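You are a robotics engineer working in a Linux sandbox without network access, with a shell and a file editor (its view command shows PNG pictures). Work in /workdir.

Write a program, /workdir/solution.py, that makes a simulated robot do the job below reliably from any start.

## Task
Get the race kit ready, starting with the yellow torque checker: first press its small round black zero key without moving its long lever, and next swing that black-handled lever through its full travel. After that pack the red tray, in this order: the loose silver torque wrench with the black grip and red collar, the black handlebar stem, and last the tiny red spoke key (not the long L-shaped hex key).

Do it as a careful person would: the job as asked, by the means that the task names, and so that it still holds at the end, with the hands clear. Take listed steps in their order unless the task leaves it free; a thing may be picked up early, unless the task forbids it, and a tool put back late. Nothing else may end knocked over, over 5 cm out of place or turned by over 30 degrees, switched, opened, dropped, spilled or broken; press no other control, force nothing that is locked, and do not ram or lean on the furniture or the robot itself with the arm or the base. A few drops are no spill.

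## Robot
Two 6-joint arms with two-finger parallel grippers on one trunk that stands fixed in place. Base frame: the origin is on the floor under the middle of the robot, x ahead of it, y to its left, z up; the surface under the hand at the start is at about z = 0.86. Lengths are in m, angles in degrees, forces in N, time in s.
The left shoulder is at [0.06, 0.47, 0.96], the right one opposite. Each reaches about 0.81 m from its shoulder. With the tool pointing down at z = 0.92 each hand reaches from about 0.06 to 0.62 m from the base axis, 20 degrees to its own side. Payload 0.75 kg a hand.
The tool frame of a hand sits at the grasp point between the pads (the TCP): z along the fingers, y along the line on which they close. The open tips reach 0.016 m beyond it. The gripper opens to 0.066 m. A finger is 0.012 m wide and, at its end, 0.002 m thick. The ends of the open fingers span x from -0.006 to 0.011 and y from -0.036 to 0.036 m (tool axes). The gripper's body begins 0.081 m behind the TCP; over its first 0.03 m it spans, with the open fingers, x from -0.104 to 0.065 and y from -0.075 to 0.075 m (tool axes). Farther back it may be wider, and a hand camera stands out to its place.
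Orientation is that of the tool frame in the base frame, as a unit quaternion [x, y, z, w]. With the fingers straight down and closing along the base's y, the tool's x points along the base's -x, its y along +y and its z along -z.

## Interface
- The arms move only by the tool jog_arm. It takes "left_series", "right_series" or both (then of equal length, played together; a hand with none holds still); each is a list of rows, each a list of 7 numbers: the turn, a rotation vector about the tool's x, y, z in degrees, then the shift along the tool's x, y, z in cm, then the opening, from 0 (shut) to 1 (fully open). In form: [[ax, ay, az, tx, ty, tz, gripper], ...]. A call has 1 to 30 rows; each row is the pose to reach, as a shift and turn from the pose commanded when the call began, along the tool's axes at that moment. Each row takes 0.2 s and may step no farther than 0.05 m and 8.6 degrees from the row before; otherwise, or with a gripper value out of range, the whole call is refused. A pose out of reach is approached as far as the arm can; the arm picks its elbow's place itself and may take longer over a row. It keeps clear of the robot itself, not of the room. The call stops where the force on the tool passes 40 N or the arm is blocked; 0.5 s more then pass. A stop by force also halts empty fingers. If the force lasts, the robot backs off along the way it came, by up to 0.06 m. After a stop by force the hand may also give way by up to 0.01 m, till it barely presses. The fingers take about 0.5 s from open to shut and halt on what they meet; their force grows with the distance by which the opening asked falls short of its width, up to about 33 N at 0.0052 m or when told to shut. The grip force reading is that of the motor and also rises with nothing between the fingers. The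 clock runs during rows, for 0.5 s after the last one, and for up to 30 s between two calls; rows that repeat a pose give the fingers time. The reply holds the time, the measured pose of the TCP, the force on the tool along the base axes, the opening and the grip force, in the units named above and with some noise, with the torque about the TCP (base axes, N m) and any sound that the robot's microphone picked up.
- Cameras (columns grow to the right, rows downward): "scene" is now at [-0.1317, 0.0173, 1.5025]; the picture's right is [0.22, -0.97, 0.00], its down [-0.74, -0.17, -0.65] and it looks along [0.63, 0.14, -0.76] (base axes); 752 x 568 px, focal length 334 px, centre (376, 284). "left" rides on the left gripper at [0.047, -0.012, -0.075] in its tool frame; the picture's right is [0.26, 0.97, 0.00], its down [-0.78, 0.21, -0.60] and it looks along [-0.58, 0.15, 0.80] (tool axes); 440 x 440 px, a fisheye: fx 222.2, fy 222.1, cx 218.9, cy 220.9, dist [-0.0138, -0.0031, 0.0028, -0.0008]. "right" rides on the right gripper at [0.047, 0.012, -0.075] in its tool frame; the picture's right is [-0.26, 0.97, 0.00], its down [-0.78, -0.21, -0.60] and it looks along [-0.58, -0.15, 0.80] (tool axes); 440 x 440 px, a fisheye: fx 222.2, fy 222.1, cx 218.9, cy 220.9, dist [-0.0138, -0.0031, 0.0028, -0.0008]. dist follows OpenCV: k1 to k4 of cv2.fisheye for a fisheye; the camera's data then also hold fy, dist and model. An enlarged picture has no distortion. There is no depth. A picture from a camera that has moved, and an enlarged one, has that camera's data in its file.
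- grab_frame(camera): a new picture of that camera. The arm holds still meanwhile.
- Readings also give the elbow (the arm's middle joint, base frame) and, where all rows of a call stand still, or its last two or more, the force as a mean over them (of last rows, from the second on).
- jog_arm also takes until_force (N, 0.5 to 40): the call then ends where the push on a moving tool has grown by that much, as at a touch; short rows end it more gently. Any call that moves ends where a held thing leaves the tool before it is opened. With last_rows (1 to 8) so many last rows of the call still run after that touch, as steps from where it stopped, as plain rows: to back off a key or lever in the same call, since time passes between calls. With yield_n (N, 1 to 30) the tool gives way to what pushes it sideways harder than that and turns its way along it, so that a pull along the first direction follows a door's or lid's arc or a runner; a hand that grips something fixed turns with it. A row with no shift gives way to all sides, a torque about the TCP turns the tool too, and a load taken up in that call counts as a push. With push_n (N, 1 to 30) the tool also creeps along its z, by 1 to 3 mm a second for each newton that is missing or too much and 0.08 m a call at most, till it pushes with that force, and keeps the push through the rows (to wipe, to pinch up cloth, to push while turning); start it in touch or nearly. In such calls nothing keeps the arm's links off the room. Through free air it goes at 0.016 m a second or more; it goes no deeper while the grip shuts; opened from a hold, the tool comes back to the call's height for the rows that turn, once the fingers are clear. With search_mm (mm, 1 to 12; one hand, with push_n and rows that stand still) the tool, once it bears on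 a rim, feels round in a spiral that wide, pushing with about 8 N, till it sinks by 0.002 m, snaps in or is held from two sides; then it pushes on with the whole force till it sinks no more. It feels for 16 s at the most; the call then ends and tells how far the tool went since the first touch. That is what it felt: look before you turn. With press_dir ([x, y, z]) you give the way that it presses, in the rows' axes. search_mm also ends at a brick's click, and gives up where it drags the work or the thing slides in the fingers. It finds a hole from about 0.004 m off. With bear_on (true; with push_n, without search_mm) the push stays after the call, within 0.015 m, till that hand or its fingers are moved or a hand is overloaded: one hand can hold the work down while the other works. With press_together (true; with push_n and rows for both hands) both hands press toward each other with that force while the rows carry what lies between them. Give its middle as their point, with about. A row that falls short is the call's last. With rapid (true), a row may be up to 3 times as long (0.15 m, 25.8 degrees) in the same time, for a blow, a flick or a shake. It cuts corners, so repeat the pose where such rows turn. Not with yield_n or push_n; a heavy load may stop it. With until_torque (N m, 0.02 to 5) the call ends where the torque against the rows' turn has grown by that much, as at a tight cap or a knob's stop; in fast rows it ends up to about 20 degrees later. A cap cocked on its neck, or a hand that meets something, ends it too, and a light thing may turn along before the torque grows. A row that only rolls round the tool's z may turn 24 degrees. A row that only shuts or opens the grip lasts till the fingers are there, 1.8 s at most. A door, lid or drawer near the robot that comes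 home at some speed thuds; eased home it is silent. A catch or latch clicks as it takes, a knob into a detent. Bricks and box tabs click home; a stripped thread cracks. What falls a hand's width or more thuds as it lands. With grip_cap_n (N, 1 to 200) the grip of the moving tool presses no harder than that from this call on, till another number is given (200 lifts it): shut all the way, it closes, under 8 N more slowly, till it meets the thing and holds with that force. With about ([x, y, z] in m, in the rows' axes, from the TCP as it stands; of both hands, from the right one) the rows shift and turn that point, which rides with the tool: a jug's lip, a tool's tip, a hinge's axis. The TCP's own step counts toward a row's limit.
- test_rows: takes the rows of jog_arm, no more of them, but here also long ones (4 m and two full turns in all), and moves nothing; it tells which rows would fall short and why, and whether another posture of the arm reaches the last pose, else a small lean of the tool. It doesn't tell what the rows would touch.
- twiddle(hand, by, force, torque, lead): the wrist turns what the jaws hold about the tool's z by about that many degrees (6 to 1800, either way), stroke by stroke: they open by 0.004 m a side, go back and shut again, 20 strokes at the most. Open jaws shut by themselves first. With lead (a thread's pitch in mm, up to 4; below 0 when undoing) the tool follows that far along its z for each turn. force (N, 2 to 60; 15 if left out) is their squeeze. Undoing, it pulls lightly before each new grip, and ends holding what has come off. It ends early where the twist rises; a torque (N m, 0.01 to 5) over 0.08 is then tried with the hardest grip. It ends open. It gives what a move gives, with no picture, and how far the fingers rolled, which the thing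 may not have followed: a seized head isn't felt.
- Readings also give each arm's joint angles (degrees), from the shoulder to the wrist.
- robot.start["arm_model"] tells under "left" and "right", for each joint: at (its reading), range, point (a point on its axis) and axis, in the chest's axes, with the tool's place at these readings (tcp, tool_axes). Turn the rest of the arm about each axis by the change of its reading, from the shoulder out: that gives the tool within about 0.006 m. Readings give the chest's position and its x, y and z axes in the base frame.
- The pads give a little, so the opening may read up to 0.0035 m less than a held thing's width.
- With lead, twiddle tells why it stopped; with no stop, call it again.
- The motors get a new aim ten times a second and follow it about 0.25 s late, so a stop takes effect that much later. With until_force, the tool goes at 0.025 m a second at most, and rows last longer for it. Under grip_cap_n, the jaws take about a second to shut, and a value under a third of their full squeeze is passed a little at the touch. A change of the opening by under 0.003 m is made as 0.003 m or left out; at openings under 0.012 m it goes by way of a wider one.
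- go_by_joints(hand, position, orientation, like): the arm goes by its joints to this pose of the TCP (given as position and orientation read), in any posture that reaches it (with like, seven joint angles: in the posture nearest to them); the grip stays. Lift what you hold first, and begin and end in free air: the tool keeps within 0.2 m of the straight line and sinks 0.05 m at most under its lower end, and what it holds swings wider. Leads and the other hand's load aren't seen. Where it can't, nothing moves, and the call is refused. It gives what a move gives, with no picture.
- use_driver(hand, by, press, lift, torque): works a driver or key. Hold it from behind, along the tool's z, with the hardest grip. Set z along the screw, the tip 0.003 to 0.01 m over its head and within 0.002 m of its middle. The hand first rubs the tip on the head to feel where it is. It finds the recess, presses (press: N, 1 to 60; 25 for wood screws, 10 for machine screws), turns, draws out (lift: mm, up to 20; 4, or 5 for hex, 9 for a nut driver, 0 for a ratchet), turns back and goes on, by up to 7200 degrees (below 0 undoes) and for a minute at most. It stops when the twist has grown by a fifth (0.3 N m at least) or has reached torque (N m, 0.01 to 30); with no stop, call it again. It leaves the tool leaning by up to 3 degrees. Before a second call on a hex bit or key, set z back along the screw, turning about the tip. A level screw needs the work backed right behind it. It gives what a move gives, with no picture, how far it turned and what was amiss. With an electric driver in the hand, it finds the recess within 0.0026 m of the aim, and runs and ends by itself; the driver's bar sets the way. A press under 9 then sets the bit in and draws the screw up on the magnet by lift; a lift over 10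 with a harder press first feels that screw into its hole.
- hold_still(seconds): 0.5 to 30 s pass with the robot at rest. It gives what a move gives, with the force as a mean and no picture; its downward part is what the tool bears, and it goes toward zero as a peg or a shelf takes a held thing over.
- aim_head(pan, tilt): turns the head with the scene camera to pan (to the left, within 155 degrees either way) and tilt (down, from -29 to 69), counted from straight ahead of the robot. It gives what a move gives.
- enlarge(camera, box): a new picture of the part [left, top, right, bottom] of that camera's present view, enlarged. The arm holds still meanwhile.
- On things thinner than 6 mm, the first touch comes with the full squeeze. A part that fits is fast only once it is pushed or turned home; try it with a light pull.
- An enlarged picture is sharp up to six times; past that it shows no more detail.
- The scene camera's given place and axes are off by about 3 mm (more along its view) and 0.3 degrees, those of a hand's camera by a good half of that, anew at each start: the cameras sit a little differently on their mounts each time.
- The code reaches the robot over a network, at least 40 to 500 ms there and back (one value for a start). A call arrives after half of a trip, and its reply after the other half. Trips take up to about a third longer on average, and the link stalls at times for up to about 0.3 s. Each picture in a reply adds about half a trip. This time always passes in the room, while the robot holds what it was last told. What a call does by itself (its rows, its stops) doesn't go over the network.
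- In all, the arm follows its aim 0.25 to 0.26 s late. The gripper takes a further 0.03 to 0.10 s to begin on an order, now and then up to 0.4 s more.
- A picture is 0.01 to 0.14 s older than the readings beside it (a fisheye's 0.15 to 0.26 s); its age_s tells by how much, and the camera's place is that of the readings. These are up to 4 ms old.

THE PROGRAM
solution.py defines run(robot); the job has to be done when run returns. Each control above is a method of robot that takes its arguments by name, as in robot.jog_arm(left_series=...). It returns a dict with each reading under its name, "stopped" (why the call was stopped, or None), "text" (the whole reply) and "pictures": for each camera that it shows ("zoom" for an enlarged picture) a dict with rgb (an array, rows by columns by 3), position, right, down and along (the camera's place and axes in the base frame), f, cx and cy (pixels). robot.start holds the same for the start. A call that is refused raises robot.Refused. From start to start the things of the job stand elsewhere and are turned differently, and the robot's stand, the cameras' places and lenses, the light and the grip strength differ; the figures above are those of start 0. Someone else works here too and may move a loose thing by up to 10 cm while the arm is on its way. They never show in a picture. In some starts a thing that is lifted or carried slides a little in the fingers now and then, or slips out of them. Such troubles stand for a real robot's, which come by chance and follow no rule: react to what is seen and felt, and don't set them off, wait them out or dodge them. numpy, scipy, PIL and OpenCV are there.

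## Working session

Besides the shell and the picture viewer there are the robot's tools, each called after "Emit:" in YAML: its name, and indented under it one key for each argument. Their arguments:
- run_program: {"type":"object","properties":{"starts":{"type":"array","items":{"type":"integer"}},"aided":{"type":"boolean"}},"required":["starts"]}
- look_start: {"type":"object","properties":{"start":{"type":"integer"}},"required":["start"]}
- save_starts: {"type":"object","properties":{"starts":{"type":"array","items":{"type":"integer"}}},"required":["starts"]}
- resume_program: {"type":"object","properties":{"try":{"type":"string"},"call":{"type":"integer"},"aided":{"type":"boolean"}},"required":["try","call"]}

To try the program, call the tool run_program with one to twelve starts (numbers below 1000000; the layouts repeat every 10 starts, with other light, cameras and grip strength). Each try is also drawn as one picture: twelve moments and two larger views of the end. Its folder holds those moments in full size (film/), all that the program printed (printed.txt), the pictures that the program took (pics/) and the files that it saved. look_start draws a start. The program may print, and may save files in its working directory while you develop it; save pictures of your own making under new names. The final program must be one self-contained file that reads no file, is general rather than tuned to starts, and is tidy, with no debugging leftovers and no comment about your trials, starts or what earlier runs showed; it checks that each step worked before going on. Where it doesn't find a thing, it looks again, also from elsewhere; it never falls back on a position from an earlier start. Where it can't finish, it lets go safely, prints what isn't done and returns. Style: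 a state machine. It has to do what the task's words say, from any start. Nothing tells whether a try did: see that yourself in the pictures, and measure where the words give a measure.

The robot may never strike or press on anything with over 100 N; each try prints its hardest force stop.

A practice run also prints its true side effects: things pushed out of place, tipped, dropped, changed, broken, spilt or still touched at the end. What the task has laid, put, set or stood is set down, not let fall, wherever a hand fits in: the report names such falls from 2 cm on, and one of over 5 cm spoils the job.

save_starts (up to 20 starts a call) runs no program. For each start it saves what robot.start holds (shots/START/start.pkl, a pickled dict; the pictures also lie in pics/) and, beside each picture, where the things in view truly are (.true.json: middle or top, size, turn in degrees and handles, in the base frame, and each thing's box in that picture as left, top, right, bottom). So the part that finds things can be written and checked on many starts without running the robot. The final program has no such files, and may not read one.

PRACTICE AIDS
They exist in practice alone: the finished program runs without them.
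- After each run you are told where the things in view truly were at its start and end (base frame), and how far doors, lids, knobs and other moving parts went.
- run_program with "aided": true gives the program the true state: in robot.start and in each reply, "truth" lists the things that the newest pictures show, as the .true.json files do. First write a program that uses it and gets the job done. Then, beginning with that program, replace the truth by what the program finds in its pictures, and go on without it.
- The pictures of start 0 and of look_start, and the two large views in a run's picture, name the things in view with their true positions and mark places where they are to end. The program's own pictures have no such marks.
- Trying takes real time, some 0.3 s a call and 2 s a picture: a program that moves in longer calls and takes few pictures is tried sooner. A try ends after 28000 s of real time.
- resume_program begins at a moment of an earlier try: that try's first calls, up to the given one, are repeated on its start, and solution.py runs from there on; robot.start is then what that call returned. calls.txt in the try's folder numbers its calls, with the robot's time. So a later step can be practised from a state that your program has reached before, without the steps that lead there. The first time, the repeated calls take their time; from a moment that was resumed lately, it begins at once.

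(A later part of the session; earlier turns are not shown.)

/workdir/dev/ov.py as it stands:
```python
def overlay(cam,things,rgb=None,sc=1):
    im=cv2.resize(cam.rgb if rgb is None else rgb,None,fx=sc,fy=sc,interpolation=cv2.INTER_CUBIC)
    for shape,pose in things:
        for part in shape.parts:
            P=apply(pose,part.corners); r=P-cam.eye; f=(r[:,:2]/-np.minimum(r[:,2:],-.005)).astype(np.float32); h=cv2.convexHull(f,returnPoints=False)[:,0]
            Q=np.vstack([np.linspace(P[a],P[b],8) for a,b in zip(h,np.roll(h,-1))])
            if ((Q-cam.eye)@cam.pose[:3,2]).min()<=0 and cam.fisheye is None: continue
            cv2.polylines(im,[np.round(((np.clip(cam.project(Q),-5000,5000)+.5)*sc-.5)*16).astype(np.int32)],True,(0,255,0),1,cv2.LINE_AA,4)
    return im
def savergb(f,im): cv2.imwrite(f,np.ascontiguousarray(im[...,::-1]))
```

```bash
cd /workdir && cat src/10_geometry.py; cat src/30_things.py
```

```text
from contextlib import suppress
from enum import Enum, auto
from types import SimpleNamespace
from typing import NamedTuple

import cv2
import numpy as np
from scipy.spatial.transform import Rotation

BENCH = 0.86
HANDS = ("right", "left")
UP = np.array([0.0, 0.0, 1.0])
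rad = np.radians


class Trouble(Exception):
    """A step did not work out; the state machine looks again and decides anew."""


# ---------------------------------------------------------------- geometry

def rot(vector):
    return Rotation.from_rotvec(vector).as_matrix()


def rotvec(matrix):
    return Rotation.from_matrix(matrix).as_rotvec()


def about(axis, angle):
    """Rotation matrices about coordinate axis 0, 1 or 2 for any array of angles."""
    angle = np.asarray(angle, float)
    i, j = (axis + 1) % 3, (axis + 2) % 3
    out = np.zeros(angle.shape + (3, 3))
    out[..., axis, axis] = 1
    out[..., i, i] = out[..., j, j] = np.cos(angle)
    out[..., j, i] = np.sin(angle)
    out[..., i, j] = -np.sin(angle)
    return out


def frame(position, axes=np.eye(3)):
    """Homogeneous poses from positions and rotation matrices."""
    position = np.asarray(position, float)
    shape = np.broadcast_shapes(position.shape[:-1], axes.shape[:-2])
    out = np.zeros(shape + (4, 4))
    out[..., :3, :3], out[..., :3, 3], out[..., 3, 3] = axes, position, 1
    return out


def lying(x, y, yaw, z=BENCH):
    return frame(np.stack(np.broadcast_arrays(x, y, z), -1), about(2, yaw))


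def inverse(pose):
    back = np.swapaxes(pose[..., :3, :3], -1, -2)
    return frame(-(back @ pose[..., :3, 3:])[..., 0], back)


def apply(pose, points):
    return np.asarray(points, float) @ np.swapaxes(pose[..., :3, :3], -1, -2) + pose[..., None, :3, 3]


def spot(pose, point):
    return pose[..., :3, :3] @ np.asarray(point, float) + pose[..., :3, 3]


def shifted(pose, shift):
    out = pose.copy()
    out[..., :3, 3] += shift
    return out


def nudged(pose, change):
    """The pose after a shift and a turn about its own origin, both in base axes."""
    return frame(pose[:3, 3] + change[:3], rot(change[3:]) @ pose[:3, :3])


def offset(pose, other):
    """The change that nudges one pose into the other."""
    return np.r_[other[:3, 3] - pose[:3, 3], rotvec(other[:3, :3] @ pose[:3, :3].T)]


def heading(pose):
    return np.arctan2(pose[..., 1, 0], pose[..., 0, 0])


def wrapped(angle, period=2 * np.pi):
    return (angle + period / 2) % period - period / 2


def pointing_down(yaw, pitch=0.0, roll=0.0):
    """Tool axes with the fingers down. The hand camera trails behind the heading yaw;
    pitch swings the tips ahead and roll swings them to the left."""
    return about(2, yaw) @ about(0, roll) @ about(1, -np.asarray(pitch)) @ np.diag([-1.0, 1.0, -1.0])


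def straight(start, end, step=0.03, turn=rad(6)):
    """Evenly spaced poses after start, up to and including end."""
    change = offset(start, end)
    count = int(np.ceil(max(np.linalg.norm(change[:3]) / step, np.linalg.norm(change[3:]) / turn, 1)))
    return [nudged(start, change * (i + 1) / count) for i in range(count)]


class Linkage:
    """Closed-form kinematics of one arm: base, shoulder and elbow joints and a ball wrist."""

    TOOL = about(1, -np.pi / 2) @ np.diag([-1.0, 1.0, -1.0])

    def __init__(self, model, chest):
        shoulder, elbow, wrist = (np.array(model["point"][i]) for i in (1, 3, 5))
        self.shoulder = shoulder + chest
        self.upper = np.linalg.norm(elbow - shoulder)
        self.fore = np.linalg.norm(wrist - elbow)
        self.hand = np.linalg.norm(np.array(model["tcp"]) - wrist)
        self.limits = rad([model["range"][i][1] for i in (4, 5, 6)])

    def joints(self, pose):
        """Joint angles for tool poses, and how far the arm is from being stretched."""
        wrist = pose[..., :3, 3] - self.hand * pose[..., :3, 2] - self.shoulder
        out, span = np.hypot(wrist[..., 0], wrist[..., 1]), np.linalg.norm(wrist, axis=-1)
        base, dip = np.arctan2(wrist[..., 1], wrist[..., 0]), np.arctan2(-wrist[..., 2], out)
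        a, b = self.upper, self.fore
        upper = dip - np.arccos(np.clip((a * a + span * span - b * b) / (2 * a * span), -1, 1))
        fore = dip + np.arccos(np.clip((b * b + span * span - a * a) / (2 * b * span), -1, 1))
        w = about(1, -fore) @ about(2, -base) @ pose[..., :3, :3] @ self.TOOL.T
        angles = np.stack([base, upper, fore - upper, np.arctan2(w[..., 1, 0], -w[..., 2, 0]),
                           np.arccos(np.clip(w[..., 0, 0], -1, 1)), np.arctan2(w[..., 0, 1], w[..., 0, 2])], -1)
        return angles, a + b - span

    def chain(self, angles):
        """The tool pose for joint angles, with a point on each joint's axis and that axis."""
        base = about(2, angles[..., 0])
        upper, fore = base @ about(1, angles[..., 1]), base @ about(1, angles[..., 1] + angles[..., 2])
        rolled = fore @ about(0, angles[..., 3])
        axes = rolled @ about(1, angles[..., 4]) @ about(0, angles[..., 5]) @ self.TOOL
        elbow = self.shoulder + self.upper * upper[..., 0]
        wrist = elbow + self.fore * fore[..., 0]
        shoulder = np.broadcast_to(self.shoulder, elbow.shape)
        return (frame(wrist + self.hand * axes[..., 2], axes),
                np.stack([shoulder, shoulder, elbow, wrist, wrist, wrist], -2),
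                np.stack([base[..., 2], base[..., 1], base[..., 1], fore[..., 0], rolled[..., 1], axes[..., 2]], -2))

    def spare(self, pose):
        """How far tool poses are from full stretch; negative where a joint comes near its limit."""
        angles, spare = self.joints(pose)
        wrist = np.abs(angles[..., 3:])
        free = ((wrist < self.limits - rad([95, 3, 12])).all(-1) & (wrist[..., 1] > rad(20))
                & (spare < 0.40) & (np.abs(angles[..., 0]) < rad(100)))
        return np.where(free, spare, -1.0)

    def within_reach(self, pose, spare=0.003):
        """Tool poses drawn in towards the shoulder, at their height, as far as the reach demands."""
        wrist = pose[..., :3, 3] - self.hand * pose[..., :3, 2] - self.shoulder
        most = np.sqrt((self.upper + self.fore - spare) ** 2 - wrist[..., 2] ** 2)
        excess = np.maximum(1 - most / np.hypot(wrist[..., 0], wrist[..., 1]), 0)
        return shifted(pose, -excess[..., None] * wrist * [1, 1, 0])

    def arc(self, start, end, rise=0.0):
        """Close-set poses between two tool poses that keep the joints within range, arched by rise.
        The arm swings about its base mostly while it is drawn in."""
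        (first, spare_first), (last, spare_last) = self.joints(start), self.joints(end)
        share = np.linspace(0, 1, 161)
        shares = np.tile(share[:, None], 6)
        shares[:, 0] += np.clip((spare_first - spare_last) / 0.05, -1, 1) * share * (1 - share)
        path = self.chain(first + shares * (last - first))[0]
        arch = np.minimum(1, 5 * np.minimum(share, 1 - share))
        path[:, 2, 3] = start[2, 3] + share * (end[2, 3] - start[2, 3]) + rise * arch
        return self.within_reach(path, np.minimum(spare_first + share * (spare_last - spare_first) + 0.03 * arch, 0.035))


def paced(path, step, turn=rad(6)):
    """Rows picked from a close-set path, with a gentle start and end."""
    moves = np.linalg.norm(np.diff(path[:, :3, 3], axis=0), axis=1)
    turns = np.linalg.norm(rotvec(path[1:, :3, :3] @ np.swapaxes(path[:-1, :3, :3], 1, 2)), axis=1)
    effort = np.r_[0, np.cumsum(np.maximum(moves / step, turns / turn))]
    count = int(np.ceil(effort[-1]))
    marks = (np.arange(count) + 0.5) * effort[-1] / max(count, 1)
    return list(path[np.searchsorted(effort, marks)]) + [path[-1]]


# ---------------------------------------------------------------- the things and how they are found

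RED, BLACK, STEEL, YELLOW, ANY = range(5)


class Part:
    """A convex piece of a thing: a box, or a rod along its own z."""

    def __init__(self, colour, pose, half, is_rod):
        self.colour, self.pose, self.half, self.is_rod = colour, pose, np.array(half), is_rod
        if is_rod:
            ring = np.linspace(0, 2 * np.pi, 20, endpoint=False)
            unit = [(np.cos(a), np.sin(a), z) for z in (-1, 1) for a in ring]
        else:
            unit = [(x, y, z) for z in (-1, 1) for x in (-1, 1) for y in (-1, 1)]
        self.corners = apply(pose, np.array(unit) * self.half)

    def distance(self, points):
        """Signed distance of points given in the thing's frame."""
        local = np.abs((points - self.pose[:3, 3]) @ self.pose[:3, :3])
        beyond = local - self.half
        if self.is_rod:
            beyond = np.stack([np.hypot(local[..., 0], local[..., 1]) - self.half[0], beyond[..., 2]], -1)
        return np.linalg.norm(np.maximum(beyond, 0), axis=-1) + np.minimum(beyond.max(-1), 0)

    def outline(self):
        """A sparse set of points on the surface, for clearance checks."""
        low, high = np.split(self.corners, 2)
        every = max(len(low) // 8, 1)
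        shares = np.linspace(0, 1, int(np.ceil(self.half[2] / 0.015)) + 1)
        return np.vstack([(low + share * (high - low))[::every] for share in shares])


def box(colour, low, high):
    """Sizes of parts are given in mm."""
    low, high = np.array(low) / 1000, np.array(high) / 1000
    return Part(colour, frame((low + high) / 2), (high - low) / 2, False)


def rod(colour, start, end, radius):
    start, end = np.array(start) / 1000, np.array(end) / 1000
    length = np.linalg.norm(end - start)
    axes = Rotation.align_vectors([end - start], [UP])[0].as_matrix()
    return Part(colour, frame((start + end) / 2, axes), (radius / 1000, radius / 1000, length / 2), True)


class Shape:
    """The parts of a thing in its own frame, whose origin lies on what the thing rests on."""

    def __init__(self, name, parts):
        self.name, self.parts = name, parts
        self.colours = {part.colour for part in parts} - {ANY}
        self.corners = np.vstack([part.corners for part in parts])
        self.outline = np.vstack([part.outline() for part in parts])
        self.middle = (self.corners.min(0) + self.corners.max(0)) / 2
        self.radius = np.linalg.norm((self.corners - self.middle)[:, :2], axis=1).max()

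    def distance(self, points):
        return np.min([part.distance(points) for part in self.parts], 0)


TRAY_FLOOR = 0.004
ZERO_KEY = Shape("zero key", [rod(BLACK, (-55, -38, 60), (-55, -38, 70), 10.5)])
CHECKER = Shape("torque checker", [
    box(BLACK, (-115, -80, 0), (35, 80, 8)), box(YELLOW, (-94, -60, 8), (20, 60, 59)),
    box(ANY, (-79, -14, 59), (-50, 55, 60)), rod(ANY, (0, 0, 60), (0, 0, 94), 13.5),
    rod(ANY, (-55, -38, 59), (-55, -38, 61), 15)])
LEVER = Shape("lever", [rod(STEEL, (0, -13, 85), (0, -150, 85), 7.5), rod(BLACK, (0, -150, 85), (0, -250, 85), 12)])
CHECKER_AT_REST = Shape("torque checker", CHECKER.parts + ZERO_KEY.parts + LEVER.parts)
TRAY = Shape("red tray", [
    box(RED, (-150, -110, 0), (150, 110, 4)),
    box(RED, (-150, -110, 0), (150, -106, 50)), box(RED, (-150, 106, 0), (150, 110, 50)),
    box(RED, (-150, -110, 0), (-146, 110, 50)), box(RED, (146, -110, 0), (150, 110, 50))])
WRENCH = Shape("torque wrench", [
    rod(BLACK, (-129, 0, 12.5), (-40, 0, 12.5), 12.5), rod(RED, (-40, 0, 12.5), (-22, 0, 12.5), 11),
    rod(STEEL, (-22, 0, 12.5), (100, 0, 12.5), 7.5), rod(STEEL, (113.5, 0, 0), (113.5, 0, 23), 15.5)])
STEM = Shape("stem", [
    rod(BLACK, (-56.5, 0, 0), (-56.5, 0, 40), 18), rod(BLACK, (-45, 0, 20), (45, 0, 20), 16),
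    rod(BLACK, (52, -22, 20), (52, 22, 20), 20)])
SPOKE_KEY = Shape("spoke key", [rod(RED, (0, 0, 0), (0, 0, 12), 19)])


FINGER_TIP = 0.017
FINGER_MIDDLE = 0.002
FULL_GAP = 0.066
CAMERA_SEAT = np.array([0.047, 0.0, -0.075])


class Gripper:
    """The hand's convex pieces in the tool frame, for a given gap between the fingers."""

    def __init__(self, gap):
        half = gap * 500
        pieces = []
        for side in (1, -1):
            tip, wide, root = ([(2 + sx * x, side * (half + y), z) for sx, y in ((1, a), (1, b), (-1, b), (-1, a))]
                               for x, a, b, z in ((8, 0, 2, 17), (29, 6, 27, -50), (22, 7, 28, -74)))
            pieces += [(tip, wide, 12), (wide, root, 3)]
        for (x0, x1), (y0, y1), (z0, z1) in (((-20, 23), (-77, 77), (-72, -100)), ((-38, 32), (-77, 77), (-95, -108)),
                                             ((23, 66), (-25, 25), (-70, -97)), ((-105, -35), (-25, 25), (-98, -140)),
                                             ((-30, 30), (-30, 30), (-108, -220))):
            ends = [[(x0, y, z0), (x1, y, z0), (x1, y, z1), (x0, y, z1)] for y in (y0, y1)]
            pieces.append((*ends, 14 if z0 == -72 else 4))
        self.parts = [SimpleNamespace(colour=ANY, corners=np.array(a + b) / 1000) for a, b, _ in pieces]
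        self.clouds = [np.linspace(a, b, count).reshape(-1, 3) / 1000 for a, b, count in pieces]
        backs = [(cloud[1::4] + cloud[2::4]) / 2 for cloud in self.clouds[:4]]
        self.outline, self.body = np.vstack(self.clouds + backs), np.vstack(self.clouds[4:8])

    def leaves_free(self, camera, tool):
        """Mask of the part of its own camera's picture that the hand does not cover."""
        covered = np.zeros(camera.rgb.shape[:2], np.uint8)
        for cloud in self.clouds[:5]:
            rings = apply(tool, cloud).reshape(-1, 4, 3)
            points = np.linspace(rings, np.roll(rings, 1, axis=1), 5).reshape(-1, 3)
            for piece in np.array_split(points[np.argsort(points @ tool[:3, 1])], 3 if cloud is self.clouds[4] else 1):
                cv2.fillConvexPoly(covered, cv2.convexHull(camera.project(piece).astype(np.int32)), 1)
        rows, columns = np.indices(covered.shape)
        inside = np.hypot(columns - camera.centre[0], rows - camera.centre[1]) < camera.focal[0] * 1.02
        return (inside & (cv2.dilate(covered, square(9)) == 0)).astype(np.float32)


def colour_layers(rgb):
    """For each colour, +1 where a pixel shows it and -1 where it does not."""
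    def above(value, level, width):
        return np.clip((value - level) / width + 0.5, 0, 1)

    warm, yellow, light = tints(rgb)
    wood = (warm > 0.2) & (warm < 0.5) & (yellow > 0.28) & (yellow < 0.7) & (light > 3.9)
    light = light - (np.median(light[wood]) if wood.mean() > 0.03 else 4.6)
    red = above(warm - 0.5 * np.maximum(yellow - 0.4, 0), 0.85, 0.3) * above(light + warm, -0.3, 0.3)
    plain = above(-np.maximum(np.abs(warm - 0.05), 0.8 * np.abs(yellow - 0.06)), -0.2, 0.1)
    dark = above(-light, 0.7, 0.3) * above(-warm, -0.6, 0.2)
    gold = above(yellow, 0.9, 0.3) * (1 - red)
    black = np.maximum(dark, 0.5 * plain)
    steel = np.maximum(plain * (1 - 0.5 * dark), 0.5 * dark)
    return 2 * np.stack([red, black, steel, gold], -1).astype(np.float32) - 1


class Sight:
    """What is seen from one eye: one picture, or several enlargements. free masks the usable
    part of a picture; in_the_way lists the shapes and poses of arms in view."""

    def __init__(self, cameras, free=None, in_the_way=()):
        self.cameras, self.eye, self.in_the_way = cameras, cameras[0].eye, list(in_the_way)
        self.colours = [colour_layers(camera.rgb) for camera in cameras]
        self.free = [np.ones(c.rgb.shape[:2], np.float32) if free is None else free for c in cameras]

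    def sample(self, layers, points):
        """One layer per camera merged at a grid of points, and the mask of the points in view."""
        merged, seen = 0, np.zeros(points.shape[:2], bool)
        for camera, layer, free in zip(self.cameras, layers, self.free):
            values, inside = camera.sample([layer, free], points)
            new = (inside > 0.99) & ~seen
            merged, seen = merged + values * (new[..., None] if values.ndim == 3 else new), seen | new
        return merged, seen


class View:
    """A sight laid out on a level plane, with what other known things hide or account for blanked."""

    def __init__(self, sight, middle, half, cell, others):
        self.eye, self.cell = sight.eye, cell
        self.origin = np.array(middle) - np.r_[np.broadcast_to(half, 2), 0]
        x, y = (np.arange(0, 2 * h, cell) for h in np.broadcast_to(half, 2))
        self.points = self.origin + np.stack(np.broadcast_arrays(x[:, None], y[None, :], 0.0), -1)
        self.colours, self.open = sight.sample(sight.colours, self.points)
        self.gains = np.moveaxis(self.colours, -1, 0).copy()
        self.taken = np.zeros(self.gains.shape, bool)
        mirroring = np.minimum(-self.gains[RED], np.maximum(-self.gains[BLACK], 0))
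        for shape, pose in others + sight.in_the_way:
            for part in shape.parts:
                corners = apply(pose, part.corners)
                like = self.mask(corners, 0.0015)
                self.taken[slice(None) if part.colour == ANY else part.colour] |= like
                if shape is TRAY:
                    self.gains[STEEL][like] = mirroring[like]
                if corners[:, 2].max() > middle[2] + 0.002:
                    corners[:, 2] = np.maximum(corners[:, 2], middle[2])
                    self.open &= ~self.mask(corners, 0.001)
        self.gains[self.taken] = np.minimum(self.gains[self.taken], 0)
        self.gains *= self.open

    def cells(self, points):
        """Where points appear, as columns and rows in sixteenths of a cell."""
        rays = points - self.eye
        flat = self.eye[:2] + rays[:, :2] * ((self.origin[2] - self.eye[2]) / np.minimum(rays[:, 2:], -0.01))
        return np.round((flat - self.origin[:2])[:, ::-1] / self.cell * 16).astype(np.int32)

    def grown(self, mask, distance):
        return cv2.dilate(mask.astype(np.uint8), square(2 * int(round(distance / self.cell)) + 1)) > 0

    def mask(self, corners, grow):
        out = np.zeros(self.open.shape, np.uint8)
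        cv2.fillConvexPoly(out, cv2.convexHull(self.cells(corners)), 1, shift=4)
        return self.grown(out, grow)

    def paint(self, shape, pose):
        """The thing's colours as they would appear, counted from 1."""
        out = np.zeros(self.open.shape, np.uint8)
        cells = np.split(self.cells(apply(pose, shape.corners)), np.cumsum([len(part.corners) for part in shape.parts]))
        layers = list(zip(shape.parts, cells))
        if shape is WRENCH:
            eye = spot(inverse(pose), self.eye)
            layers.sort(key=lambda layer: layer[0].half[2] - abs(layer[0].pose[0, 3] - eye[0]))
        for part, corners in layers:
            cv2.fillConvexPoly(out, cv2.convexHull(corners), part.colour + 1, shift=4)
        return out

    def gain(self, shape, pose):
        painted = self.paint(shape, pose)
        return sum(float(self.gains[c][painted == c + 1].sum()) for c in shape.colours)

    def quality(self, shape, pose):
        """How well the thing's colours fill its outline and end there (1 at best), and the share in view."""
        painted = self.paint(shape, pose)
        fills, spills = [], []
        for colour in shape.colours:
            inside, gain = painted == colour + 1, self.gains[colour]
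            telling = inside & self.open & ~self.taken[colour]
            rim = self.grown(inside, 0.007) & ~self.grown(painted, 0.002)
            if telling.sum() > max(0.00006 / self.cell ** 2, 0.3 * (inside & self.open).sum()):
                fills.append((gain[telling].mean() + 1) / 2)
                spills.append((gain[rim] > 0.3).mean() if rim.any() else 0)
        if not fills:
            return 0.0, 0.0
        return (np.mean(fills) + min(fills)) / 2 - np.mean(spills), self.open[painted > 0].mean()


class Match(NamedTuple):
    """Where a thing is seen, how well it fits there and which share of it is in view."""

    pose: np.ndarray
    quality: float
    share: float

    def merit(self):
        return self.quality * min(1.0, self.share / 0.45)


def climb(score, count, step=4.0, least=0.3):
    """Pattern search for the best of count values, starting from zeros."""
    units = np.eye(count)
    moves = [s * u for u in units for s in (1, -1)]
    pairs = [s * units[i] + t * units[j] for i in range(count) for j in range(i) for s in (0.7, -0.7) for t in (0.7, -0.7)]
    values = np.zeros(count)
    best = score(values)
    while step >= least:
        for choices in (moves, pairs):
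            before = best
            for move in choices:
                while (trial := score(values + step * move)) > best:
                    values, best = values + step * move, trial
            if best > before:
                break
        else:
            step /= 2
    return values


def fit(shape, pose, sights, others, freedom=(0, 1, 5), pivot=None):
    """Adjust a thing's pose to what is seen. freedom names the shifts (0 to 2) and turns (3 to 5)
    allowed, along the axes of pivot."""
    middle = spot(pose, shape.middle)
    pivot = frame(middle) if pivot is None else pivot
    cell = float(np.clip(shape.radius / 110, 0.0004, 0.0012))
    views = [View(sight, middle, 1.15 * shape.radius + 0.03, cell, others) for sight in sights]
    units = np.eye(6)[list(freedom)] * np.r_[[0.001] * 3, [0.0015 / shape.radius * (shape is not SPOKE_KEY)] * 3]
    relative = inverse(pivot) @ pose

    def placed(values):
        change = values @ units
        return pivot @ frame(change[:3], rot(change[3:])) @ relative

    def score(values):
        trial = placed(values)
        return sum(view.gain(shape, trial) for view in views) - 1e-6 / cell ** 2 * (values ** 2).sum() / 4

    pose = placed(climb(score, len(freedom)))
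    quality, share = np.array([view.quality(shape, pose) for view in views]).T
    return Match(pose, quality @ share / (share.sum() + 1e-9), share.max())


def find(shape, sight, others, middle, half):
    """The best match of a thing lying within half the sides of a rectangle round a point of the bench."""
    cell = float(np.clip(shape.radius / 25, 0.002, 0.006))
    middle = np.r_[middle[:2], BENCH + shape.middle[2]]
    view = View(sight, middle, np.add(half, shape.radius), cell, others)
    stencil = View(sight, middle, cell * np.ceil((shape.radius + 0.04) / cell), cell, [])
    anchor = (int(round((middle[0] - stencil.origin[0]) / cell)),) * 2
    best, best_yaw = np.full(view.open.shape, -np.inf, np.float32), np.zeros(view.open.shape)
    for yaw in [0.0] if shape is SPOKE_KEY else np.linspace(0, 2 * np.pi, 60, endpoint=False):
        turned = about(2, yaw)
        painted = stencil.paint(shape, frame(middle - turned @ shape.middle, turned))
        rim = stencil.grown(painted, 3 * cell) & ~stencil.grown(painted, cell)
        score = 0
        for colour in shape.colours:
            inside = painted == colour + 1
            near = rim & stencil.grown(inside, 3 * cell)
            kernel = inside / max(inside.sum(), 1) - 0.5 * near / max(near.sum(), 1)
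            score = score + cv2.filter2D(view.gains[colour], -1, kernel.astype(np.float32), anchor=anchor)
        best_yaw[score > best] = yaw
        best = np.maximum(best, score)
    best[(np.abs(view.points[..., :2] - middle[:2]) > half).any(-1)] = -np.inf
    matches = []
    for _ in range(4):
        at = np.unravel_index(best.argmax(), best.shape)
        for yaw in (best_yaw[at], best_yaw[at] + np.pi) if shape is STEM else (best_yaw[at],):
            turned = about(2, yaw)
            matches.append(fit(shape, frame(view.points[at] - turned @ shape.middle, turned), [sight], others))
        if max(map(Match.merit, matches)) > 0.75:
            break
        best[np.linalg.norm(view.points - view.points[at], axis=-1) < 0.04] = -np.inf
    return max(matches, key=Match.merit)


def find_slit(sight, others, floor, half):
    """The best match of the spoke key within half the sides of a rectangle round a pose on its floor,
    told by the dark slit across its top. That gives its heading, and shows even against the red tray."""
    top, cell = 2 * SPOKE_KEY.middle[2] * UP, 0.0007
    view = View(sight, floor[:3, 3] + top, np.abs(floor[:2, :2]) @ np.broadcast_to(half, 2) + 0.035, cell, others)
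    shade = sight.sample([np.log(blur(c.rgb[..., 0].astype(np.float32), 0.6) + 6) for c in sight.cameras], view.points)[0]
    red = cv2.morphologyEx(view.colours[..., RED] * view.open, cv2.MORPH_CLOSE, square(11)) > 0.3
    groove = np.clip(cv2.morphologyEx(shade, cv2.MORPH_BLACKHAT, square(11)) / 0.2, 0, 1) * (red & view.open)
    x, y = np.mgrid[-48:49, -48:49] * cell
    out = np.hypot(x, y)

    def mean(layer, mask):
        return cv2.filter2D(layer.astype(np.float32), -1, (mask / mask.sum()).astype(np.float32))

    hole, inside = mean(groove, out < 0.002), mean(red, out < 0.017)
    allowed = (np.abs(apply(inverse(floor), view.points)[..., :2]) <= half).all(-1)
    matches = []
    for yaw in rad(np.arange(0, 180, 6)):
        across, along = np.abs(x * np.cos(yaw) + y * np.sin(yaw)), y * np.cos(yaw) - x * np.sin(yaw)
        line = (across < 0.0009) & (out > 0.004) & (out < 0.017)
        halves = [mean(groove, line & (side * along > 0)) for side in (1, -1)]
        around = ((across > 0.004) & (out < 0.015)) / 4 + ((across < 0.002) & (out > 0.023) & (out < 0.033))
        score = np.where(allowed, (np.minimum(*halves) + hole) / 2 - mean(groove, around) - 2 * (1 - inside), -np.inf)
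        at = np.unravel_index(score.argmax(), score.shape)
        matches.append(Match(frame(view.points[at] - top, about(2, yaw)), max(float(score[at]), 0.0), 1.0))
    return max(matches, key=Match.merit)
```

```bash
cd /workdir && cat src/20_camera.py; grep -n "PLAN\|PRINT" runs/009_start21/log.txt | cut -c1-220 | head -40
```

```text
# ---------------------------------------------------------------- pictures and the bench map

GRID_ORIGIN = np.array([0.12, -0.62])
GRID_SIZE = (700, 1240)
CELL = 0.001


class Camera:
    """A picture together with the lens and the pose it was taken from."""

    def __init__(self, picture):
        self.rgb = picture["rgb"]
        u, _, vt = np.linalg.svd(np.array([picture["right"], picture["down"], picture["along"]], float).T)
        self.pose = frame(picture["position"], u @ vt)
        self.focal = np.array([picture["f"], picture.get("fy", picture["f"])])
        self.centre = np.array([picture["cx"], picture["cy"]])
        self.fisheye = picture["dist"] if picture.get("model") == "fisheye" else None

    @property
    def eye(self):
        return self.pose[:3, 3]

    def project(self, points):
        local = (np.asarray(points, float) - self.eye) @ self.pose[:3, :3]
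        if self.fisheye is None:
            scale = 1 / np.maximum(local[..., 2], 1e-6)
        else:
            aside = np.maximum(np.hypot(local[..., 0], local[..., 1]), 1e-9)
            angle = np.arctan2(aside, local[..., 2])
            scale = angle * np.polyval(np.r_[self.fisheye[::-1], 1], angle * angle) / aside
        return local[..., :2] * scale[..., None] * self.focal + self.centre

    def sample(self, layers, points):
        """The values of picture-sized layers where a grid of points appears."""
        pixels = np.clip(self.project(points), -9, 9999).astype(np.float32)
        return [cv2.remap(layer, pixels, None, cv2.INTER_LINEAR) for layer in layers]


def grid_points(rows=slice(None), columns=slice(None)):
    x, y = (GRID_ORIGIN[k] + CELL * np.arange(GRID_SIZE[k])[part] for k, part in enumerate((rows, columns)))
    return np.stack(np.broadcast_arrays(x[:, None], y[None, :], BENCH), -1)


def blur(layer, sigma):
    return cv2.GaussianBlur(layer, (0, 0), sigma)


def square(size):
    return np.ones((size, size), np.uint8)


def tints(rgb):
    """Log ratios of red to green and of green to blue, and log brightness."""
    level = np.log(blur(rgb.astype(np.float32), 0.8) + 6)
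    return level[..., 0] - level[..., 1], level[..., 1] - level[..., 2], level.mean(-1)


def flat_layers(rgb):
    """Log brightness of a picture and its masks of bare wood and of cloth."""
    warm, yellow, light = tints(rgb)
    wood = (warm > 0.17) & (warm < 0.56) & (yellow > 0.22) & (yellow < 0.78)
    lit = wood & (light > 3.9)
    wood &= light > (np.median(light[lit]) if lit.any() else 4.6) - 0.75
    cloth = (warm < -0.2) & (yellow < -0.2) & (light > 3.6)
    masks = [cv2.erode(cv2.morphologyEx(m.astype(np.uint8), cv2.MORPH_CLOSE, square(3)), square(3))
             for m in (wood, cloth)]
    return [np.log(rgb.astype(np.float32) @ np.float32([0.35, 0.45, 0.2]) + 6)] + [m.astype(np.float32) for m in masks]


def grain(light, masks):
    """The fine texture inside each mask at unit contrast, and how far it can be trusted."""
    texture, trust = np.zeros_like(light), np.zeros_like(light)
    for mask in masks:
        mask = cv2.erode(mask.astype(np.uint8), square(3)).astype(np.float32)
        if mask.sum() < 200:
            continue

        def mean(layer, sigma):
            return blur(layer * mask, sigma) / (blur(mask, sigma) + 1e-4)

        fine = mean(light, 1.3) - mean(light, 5)
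        fine -= mean(fine, 5)
        contrast = np.sqrt(mean(np.minimum(fine * fine, 0.04 ** 2), 12) + 0.003 ** 2)
        weight = np.clip((blur(mask, 2.5) - 0.55) / 0.35, 0, 1) * mask
        texture += 2.5 * np.tanh(fine / contrast / 2.5) * weight
        trust += weight
    return texture, trust


def drift(points, eye, pivot):
    """How many cells the bench points seen by a camera move per unit nudge of it about a pivot."""
    rays = points - eye
    flat = np.zeros(points.shape[:-1] + (2, 3))
    flat[..., 0, 0] = flat[..., 1, 1] = 1
    flat[..., 2] = -rays[..., :2] / rays[..., 2:]
    return np.concatenate([flat, np.cross((points - pivot)[..., None, :], flat)], -1) / CELL


class GrainMap:
    """The grain of the bench top as the head camera sees it. Matching a hand camera's picture
    against it tells where that hand truly is, in the same frame as the things on the bench."""

    PATCH = 32

    def __init__(self, cameras):
        self.points = grid_points()
        layers = [flat_layers(camera.rgb) for camera in cameras]
        cloth = sum(c.sample(each[2:], self.points)[0] for c, each in zip(cameras, layers)) > 0.5
        self.cloth = cv2.dilate(cloth.astype(np.uint8), square(7)) > 0
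        self.points[..., 2] += 0.002 * self.cloth
        self.bare = self.cloth.copy()
        self.texture, self.trust = np.zeros((2,) + GRID_SIZE, np.float32)
        for camera, each in zip(cameras, layers):
            light, wood, cloth = camera.sample(each, self.points)
            texture, trust = grain(light, [wood > 0.95, cloth > 0.95])
            self.bare |= wood > 0.5
            better = trust > self.trust + 0.05
            self.texture[better], self.trust[better] = texture[better], trust[better]

    def locate(self, camera, tool, free, spread):
        """Refine a guess of the tool pose that a hand camera rides on, given the guess's standard
        deviations. Returns the pose and the information matrix of the match, or None."""
        mount, guess = inverse(tool) @ camera.pose, tool
        light, wood, cloth = flat_layers(camera.rgb)
        layers = [light, wood * free, cloth * free]
        half = int(min(0.3, 0.1 + camera.eye[2] - BENCH) / CELL)
        middle = ((camera.eye[:2] - GRID_ORIGIN) / CELL).astype(int)
        window = tuple(slice(max(m - half, 0), min(m + half, size)) for m, size in zip(middle, GRID_SIZE))
        points, known, known_trust = self.points[window], self.texture[window], self.trust[window]

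        def seen_from(pose):
            camera.pose = pose @ mount
            light, wood, cloth = camera.sample(layers, points)
            sharp = ((points - camera.eye) ** 2).sum(-1) / (camera.eye[2] - BENCH) / camera.focal[0] < 0.0028
            return grain(light, [(wood > 0.95) & sharp, (cloth > 0.95) & sharp])

        for share, reach, draws in ((1.0, 45, 60000), (0.3, 12, 3000)) if spread[3] > rad(1) else ((1.0, 15, 6000),):
            change = self._search(*seen_from(tool), window, camera.eye, tool[:3, 3], spread * share, reach, draws)
            if change is None:
                return None
            tool = nudged(tool, change)
        for _ in range(6):
            texture, trust = seen_from(tool)
            used = (trust > 0.8) & (known_trust > 0.8)
            used[::2] = used[:, ::2] = False
            if used.sum() < 1000:
                return None
            down, across = np.gradient((texture + known) / 2)
            flow = drift(points[used], camera.eye, tool[:3, 3])
            slopes = down[used, None] * flow[:, 0] + across[used, None] * flow[:, 1]
            misfit = (texture - known)[used]
            likeness = blur(texture * known, 8) / (np.sqrt(blur(texture ** 2, 8) * blur(known ** 2, 8)) + 1e-3)
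            weighted = slopes * (np.clip(likeness[used], 0.05, 1) ** 2 / (1 + misfit ** 2) / 10)[:, None]
            information = weighted.T @ slopes
            tool = nudged(tool, 1.3 * np.linalg.solve(information + np.diag(1 / spread ** 2),
                                                      weighted.T @ misfit - offset(guess, tool) / spread ** 2))
        if np.corrcoef(texture[used], known[used])[0, 1] < 0.55:
            return None
        return tool, information

    def _search(self, texture, trust, window, eye, pivot, spread, reach, draws):
        """The nudge that best suits the correlation surfaces of all patches at once."""
        size, known, points = self.PATCH, np.pad(self.texture, reach), self.points[window]
        surfaces, middles = [], []
        for i in range(0, texture.shape[0] - size, size):
            for j in range(0, texture.shape[1] - size, size):
                patch = np.s_[i:i + size, j:j + size]
                if trust[patch].mean() > 0.25:
                    around = known[window[0].start + i:, window[1].start + j:][:size + 2 * reach, :size + 2 * reach]
                    surfaces.append(np.pad(cv2.matchTemplate(around, texture[patch], cv2.TM_CCORR), 1))
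                    middles.append(np.tensordot(trust[patch], points[patch], 2) / trust[patch].sum())
        if len(surfaces) < 4:
            return None
        flow = drift(np.array(middles), eye, pivot).reshape(-1, 6).astype(np.float32)
        broad = np.array([cv2.dilate(s, np.ones((3, 5), np.uint8)) for s in surfaces])
        width = 2 * reach + 3
        first = np.arange(len(surfaces)) * width * width

        def score(changes, stack):
            cells = np.clip((changes.astype(np.float32) @ flow.T + reach + 1.5).astype(np.int32), 0, width - 1)
            return (stack.ravel()[first + cells[:, 0::2] * width + cells[:, 1::2]].sum(1)
                    - 30 * ((changes / spread) ** 2).sum(1))

        random = np.random.default_rng(0)
        changes = random.standard_normal((draws, 6)) * spread
        changes = changes[np.argsort(-score(changes, broad))[:150]]
        stride = np.linalg.cholesky(np.linalg.inv(flow.T @ flow / len(surfaces) / 9 + np.diag(1 / spread ** 2)))
        for k, scale in enumerate((1, 1, 0.7, 0.7, 0.5, 0.5, 0.3, 0.3, 0.2)):
            tries = changes[:, None] + scale * random.standard_normal((len(changes), 30, 6)) @ stride.T
            tries[:, 0] = changes
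            scores = score(tries.reshape(-1, 6), broad if k < 3 else np.array(surfaces)).reshape(-1, 30)
            changes = tries[np.arange(len(changes)), scores.argmax(1)]
        return changes[scores.max(1).argmax()]
84:#80 PLAN wrench left tray cost 4.0 tilt36 roll0 open 46 spare 42/26 -> 121/103 room 38 goal [358. 249.] -3 tcp [4. -0. 21.]
111:PRINT carry: the left arm does not get through
131:#118 PLAN wrench left tray cost 4.0 tilt36 roll0 open 46 spare 42/26 -> 121/103 room 38 goal [358. 249.] -3 tcp [4. -0. 21.]
161:PRINT carry: the left arm does not get through
187:#165 PLAN wrench left tray cost 3.9 tilt36 roll0 open 46 spare 44/28 -> 121/103 room 39 goal [358. 249.] -3 tcp [4. -0. 21.]
218:PRINT carry: the left arm does not get through
235:#204 PLAN wrench left tray cost 3.8 tilt36 roll0 open 46 spare 47/31 -> 121/103 room 43 goal [358. 249.] -3 tcp [4. -0. 21.]
266:PRINT carry: the left arm does not get through
288:#248 PLAN wrench left tray cost 3.9 tilt36 roll0 open 46 spare 46/30 -> 121/103 room 41 goal [358. 249.] -3 tcp [4. -0. 21.]
318:PRINT carry: the left arm does not get through
343:#294 PLAN wrench left tray cost 3.8 tilt36 roll0 open 46 spare 47/31 -> 121/103 room 42 goal [358. 249.] -3 tcp [4. -0. 21.]
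373:PRINT carry: the left arm does not get through
397:#339 PLAN wrench left tray cost 3.9 tilt36 roll0 open 46 spare 45/29 -> 121/103 room 39 goal [358. 249.] -3 tcp [4. -0. 21.]
427:PRINT carry: the left arm does not get through
447:#380 PLAN wrench left tray cost 3.9 tilt36 roll0 open 46 spare 45/29 -> 121/103 room 39 goal [358. 249.] -3 tcp [4. -0. 21.]
477:PRINT carry: the left arm does not get through
497:#421 PLAN wrench left tray cost 3.9 tilt36 roll0 open 46 spare 43/28 -> 121/103 room 38 goal [358. 249.] -3 tcp [4. -0. 21.]
528:PRINT carry: the left arm does not get through
548:#463 PLAN wrench left tray cost 3.8 tilt36 roll0 open 46 spare 46/30 -> 121/103 room 40 goal [358. 249.] -3 tcp [4. -0. 21.]
580:PRINT carry: the left arm does not get through
596:#502 PLAN wrench left tray cost 3.7 tilt36 roll0 open 46 spare 51/35 -> 121/103 room 42 goal [358. 249.] -3 tcp [4. -0. 21.]
604:PRINT grasp: the fingers do not get round the wrench
609:PRINT Not done: pack the wrench; pack the stem; pack the spoke key
```

```bash
cd /workdir && sed -n 84,131p runs/009_start21/log.txt | cut -c1-300
```

```text
#80 PLAN wrench left tray cost 4.0 tilt36 roll0 open 46 spare 42/26 -> 121/103 room 38 goal [358. 249.] -3 tcp [4. -0. 21.]
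#81 t127 approach/grip l n4 pos [221.8 501.8 1118.9] lag [-1.9 0.5 0.2] F [-5.2 -0.6 -5.6] gap 45.9 spare 210 {'lever': 0.1}
#82 t133 approach/go l n24 pos [313.5 -92. 960.4] err [-0. 2.4 3.9] lag [2.2 6. -5.1] F [-8.8 17.7 -0.9] gap 45.9 spare 66 {'lever': 0.1}
#84 look matched shift [-0.6 0.5 -1.3] [0.1 0.1 0.]
#84 fit wrench [325. -153.4 860.7] yaw 101.5 tilt 0.0 q0.72 v0.98 moved [0.1 -2. 0.] [0. 0. 0.2] truth err [-2. -0.4 -2.8] yaw 102.0 tilt 0
#85 t136 grasp/descend/move l n2 pos [313.9 -102.6 948.5] err [-0.9 -0.9 -0.6] lag [2.6 2.2 -1.2] F [-1.5 4. 4.1] gap 45.9 spare 67 {'lever': 0.1}
#86 t137 grasp/descend/move l n2 pos [315.9 -108.5 939.6] err [-0.3 0.8 1.1] lag [1.1 5.3 -5.3] F [-7.7 18. -0.7] gap 45.9 spare 64 {'lever': 0.1}
#87 t138 grasp/descend/move l n2 pos [318.6 -116.7 929.1] err [1.1 -1.1 -0.5] lag [2.3 4.1 -6.2] F [-10.3 19.8 -0.6] gap 45.9 spare 57 {'lever': 0.1}
#88 t139 grasp/descend/move l n1 pos [317.5 -123.9 919.5] err [-1.5 -0.8 0.4] lag [0.9 3.1 -6.] F [-9.5 19.9 0.5] gap 45.9 spare 53 {'lever': 0.1}
#90 look matched shift [-0.1 0.1 -0.6] [0. 0. 0.]
#90 fit wrench [325.3 -154.6 860.7] yaw 101.5 tilt 0.0 q0.74 v0.86 moved [0.4 -3.3 0.] [0. 0. 0.2] truth err [-1.7 -1.6 -2.8] yaw 102.0 tilt 0
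#91 t141 grasp/descend/move l n2 pos [321.5 -130.1 909.7] err [0.8 1.5 0.8] lag [1.9 4.1 -5.6] F [-10.2 20.6 0.3] gap 45.9 spare 48 {'lever': 0.1}
#92 t142 grasp/descend/move l n2 pos [322.4 -138.5 899.7] err [0.4 -0.3 0.] lag [2.4 3.6 -5.9] F [-9.9 21.7 -0.1] gap 45.9 spare 43 {'lever': 0.1}
#93 t143 grasp/descend/move l n2 pos [324.8 -145.2 889.4] err [1.4 0.1 -0.3] lag [3.8 3.6 -6.5] F [-12.8 22.7 -0.3] gap 45.9 spare 37 {'lever': 0.1}
#94 t144 grasp/descend/move l n1 pos [322.4 -147.2 886.6] err [-1.5 0.4 0.2] lag [2.3 4. -6.4] F [-11.4 23.3 1.3] gap 45.9 spare 37 {'lever': 0.1}
#95 t145 grasp/descend/move l n1 pos [325.1 -149.5 884.4] err [0.8 0.1 0.8] lag [0.3 2.8 -5.7] F [-12.6 23.8 -0.6] gap 45.9 spare 34 {'lever': 0.1}
#96 t146 grasp/descend/move l n1 pos [323.8 -151.8 882.] err [-0.8 -0.7 0.5] lag [3. 3.6 -5.3] F [-12. 24.2 -0.2] gap 45.9 spare 32 {'lever': 0.1}
#97 t146 grasp/ease l n1 pos [323.8 -151. 880.5] lag [-0.6 2. -16.9] F [7.2 -15.3 1.5] gap 45.9 spare 33 {'lever': 0.1}
#98 t148 grasp/grip l n4 pos [324.2 -151. 880.5] lag [-0.2 2. -16.9] F [2.8 -8.2 -0.5] gap 15.3 spare 34 {'lever': 0.1}
#99 t150 grasp/move l n7 pos [327.3 -149.3 931.4] err [2.8 1.8 -25.1] lag [-0.2 3. -47.8] F [-0.4 0.4 -11.8] gap 15.3 spare 17 {'lever': 0.1}
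#101 look matched shift [-0.1 0.2 -0.1] [-0. -0. 0.]
#102 fit red tray [359.2 204. 860.] yaw 0.0 tilt 0.0 q0.95 v0.40 moved [0.6 2.6 0.] [0. 0. -0.1] truth err [-0.8 4. 0.] yaw 0.0 tilt 0
#102 fit wrench [327.2 -148.6 915.5] yaw 101.7 tilt 2.2 q0.68 v0.67 moved [-0.7 3.4 3.1] [-0.1 -0. 0.] truth err [-3.7 2. 0.] yaw 102.0 tilt 2
#102 goal (array([358., 249.]), '-3') held [9.8 -0. 13.8] true in hand [0.3 3.2 5.1]
#103 t154 carry/go l n22 pos [324. -141.9 920.8] err [-34.6 -391.4 -35.1] lag [-28.2 -388.9 -72.2] F [-12.1 24.9 -6.4] gap 15.3 spare 19 STOP stopped in row 2 (left hand): the force on the tool passed its limit at 40 N (the readings are from after the {'lever': 0.1}
#104 t156 carry/go l n39 pos [318.8 -128.4 895.5] err [-39.8 -377.8 -60.4] lag [-35.6 -378.4 -44.7] F [-9.9 20.8 -5.7] gap 15.3 spare 24 STOP stopped in row 4 (left hand): the force on the tool passed its limit at 40 N (the readings are from after the {'lever': 0.1}
#105 t157 carry/go l n34 pos [314. -117.2 884.1] err [-44.6 -366.6 -71.8] lag [-41. -366.9 -63.4] F [-6.9 14.1 -1.5] gap 15.3 spare 28 STOP stopped in row 4 (left hand): the force on the tool passed its limit at 40 N (the readings are from after the {'lever': 0.1}
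PRINT carry: the left arm does not get through
#106 t159 recover/go l n4 pos [315. -127.1 885.7] err [-9.6 24. -70.9] lag [-8.5 26.1 -64.1] F [2.1 -4. -0.6] gap 15.3 spare 29 STOP stopped in row 4 (left hand): the force on the tool passed its limit at 40 N (the readings are from after the {'lever': 0.1}
#107 t160 recover/go l n9 pos [312.6 -121.3 882.1] err [-12. 29.8 -74.4] lag [-12.5 31.4 -66.9] F [-11.3 22.1 -3.9] gap 15.3 spare 29 STOP stopped in row 5 (left hand): the force on the tool passed its limit at 40 N (the readings are from after the {'lever': 0.1}
#108 t162 recover/go l n12 pos [309.9 -115.6 882.7] err [-14.7 35.5 -73.9] lag [-13.7 37.7 -66.6] F [-1.2 0.8 -0.1] gap 15.3 spare 30 STOP stopped in row 5 (left hand): the force on the tool passed its limit at 40 N (the readings are from after the {'lever': 0.1}
#109 t163 recover/descend/move l n4 pos [323.8 -151.4 880.7] err [-0.7 -0.3 1.] lag [2.5 -1.9 11.8] F [-8.1 18.1 3.1] gap 15.3 spare 31 {'lever': 0.1}
#110 t164 recover/descend/move l n1 pos [325.5 -153.9 880.6] err [1. -2.8 2.9] lag [-0.9 -4.9 2.6] F [7.2 -16.8 4.4] gap 15.3 spare 32 {'lever': 0.1}
#111 t165 recover/descend/move l n1 pos [325.3 -152.6 880.5] err [0.7 -1.5 2.9] lag [-0.6 -5.6 -1.7] F [12. -26.7 2.6] gap 15.3 spare 34 {'lever': 0.1}
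#112 t166 recover/let_go/ease l n1 pos [323.9 -149.9 882.7] lag [-1.4 2.8 -18.3] F [-6. 13.1 -8.4] gap 15.3 spare 32 {'lever': 0.1}
#113 t167 recover/let_go/grip l n4 pos [326.3 -152.1 889.] lag [1.1 0.5 -12.1] F [-3.7 7.2 -5.5] gap 25.2 spare 30 {'lever': 0.1}
#114 t169 recover/let_go l n8 pos [324.2 -138.4 977.3] err [0.8 -0.7 8.] lag [-1.2 -1.2 -24.7] F [1.8 -2.5 -8.1] gap 25.2 spare 21 {'lever': 0.1}
#115 t176 survey/park/go l n25 pos [216.9 503.9 1109.1] err [-3.1 3.9 -10.9] lag [0.9 2.8 -8.2] F [8.7 0.3 7.1] gap 25.2 spare 222 {'lever': 0.1}
#118 find checker [535.2 -39.3 860.] yaw -0.8 tilt 0.0 q0.82 v1.00 
#118 find red tray [358.6 201.4 860.] yaw 0.2 tilt 0.0 q0.96 v1.00 truth err [-1.4 1.4 0.] yaw 0.0 tilt 0
#118 find wrench [326.7 -150.8 860.] yaw 100.4 tilt 0.0 q0.83 v1.00 truth err [-1.3 1.2 -3.5] yaw 101.0 tilt 0
#118 fit wrench [326. -150.3 860.7] yaw 100.5 tilt 0.0 q0.83 v1.00 moved [-0.6 0.5 0.] [0. 0. 0.1] truth err [-2. 1.7 -2.8] yaw 101.0 tilt 0
#118 find stem [535.2 58.7 860.] yaw 0.2 tilt 0.0 q0.91 v1.00 truth err [-1. -0.3 0.] yaw 0.0 tilt 0
#118 fit stem [535.2 58.7 860.] yaw 0.2 tilt 0.0 q0.91 v1.00 moved [0. 0. 0.] [0. 0. 0.] truth err [-1. -0.3 0.] yaw 0.0 tilt 0
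#118 find spoke key [402.5 -185.7 860.] yaw 0.0 tilt 0.0 q0.98 v1.00 truth err [-2.5 1.3 0.] yaw 45.0 tilt 0
#118 fit spoke key [402.5 -185.7 860.] yaw 0.0 tilt 0.0 q0.98 v1.00 moved [0. 0. 0.] [0. 0. 0.] truth err [-2.5 1.3 0.] yaw 45.0 tilt 0
#118 slit spoke key [400.9 -184.5 860.] yaw 48.0 tilt 0.0 q0.91 v1.00 truth err [-4.1 2.5 0.] yaw 45.0 tilt 0
#118 PLAN wrench left tray cost 4.0 tilt36 roll0 open 46 spare 42/26 -> 121/103 room 38 goal [358. 249.] -3 tcp [4. -0. 21.]
```

```bash
cd /workdir && ls runs/009_start21 runs/009_start21/film | head -40; cat dev/rp.py; cat dev/lib.py
```

```text
runs/009_start21:
calls.txt
film
film.png
log.pkl
log.txt
pics
printed.txt
solution.py

runs/009_start21/film:
00_0s.png
01_29s.png
02_57s.png
03_93s.png
04_122s.png
05_176s.png
06_220s.png
07_310s.png
08_388s.png
09_538s.png
10_630s.png
11_717s.png
import sys; sys.path.insert(0,'/workdir/dev')
from lib import *
import pickle
def load(run):
    run=glob.glob(f'runs/{run}*')[0] if not run.startswith('runs') else run
    start,log=pickle.load(open(run+'/log.pkl','rb'))
    fs=[f for f in sorted(glob.glob(run+'/pics/*.png'),key=lambda f:int(os.path.basename(f).split('_')[0])) if not os.path.basename(f).startswith('000')]
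    out=[None]; k=0; last=dict(start); truth={}
    for n,t,a,r,_ in log:
        last={**last,**r}; f=None
        for t in r.get('truth',[]): truth={**truth,t['name']:t}
        if n in('grab_frame','enlarge'): f=fs[k]; k+=1
        out.append(SimpleNamespace(name=n,args=a,reply=last,file=f,truth=truth))
    return start,out
def readpose(r,h): return frame(r[h+'_position'],Rotation.from_quat(r[h+'_orientation']).as_matrix())
def link(start,h): return Linkage(start['arm_model'][h],np.array(start['chest position']))
import sys,json,glob,os; sys.path.insert(0,'/workdir'); os.chdir('/workdir')
from solution import *
def pic(f):
    d=json.load(open(f[:-4]+'.json')); d['rgb']=cv2.imread(f)[...,::-1].copy(); return Camera(d)
def ray(c,uv):
    from scipy.optimize import least_squares
    f=lambda a: c.project(c.eye+c.pose[:3,:3]@np.r_[np.sin(np.hypot(*a))*a/(np.hypot(*a)+1e-12),np.cos(np.hypot(*a))])-uv
    a=least_squares(f,(np.array(uv)-c.centre)/c.focal*.8+1e-4).x
    return c.pose[:3,:3]@np.r_[np.sin(np.hypot(*a))*a/np.hypot(*a),np.cos(np.hypot(*a))]
def tri(*obs):
    A=0;b=0
    for c,uv in obs:
        d=ray(c,uv); P=np.eye(3)-np.outer(d,d); A=A+P; b=b+P@c.eye
    return np.linalg.solve(A,b)
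def tr(s):
    T={}
    for c in('scene','left','right'):
        for t in json.load(open(f'shots/{s%10}/pics/000_{c}.true.json'))['things']: T[t['name']]=t
    return T
exec(open('/workdir/dev/ov.py').read())
```

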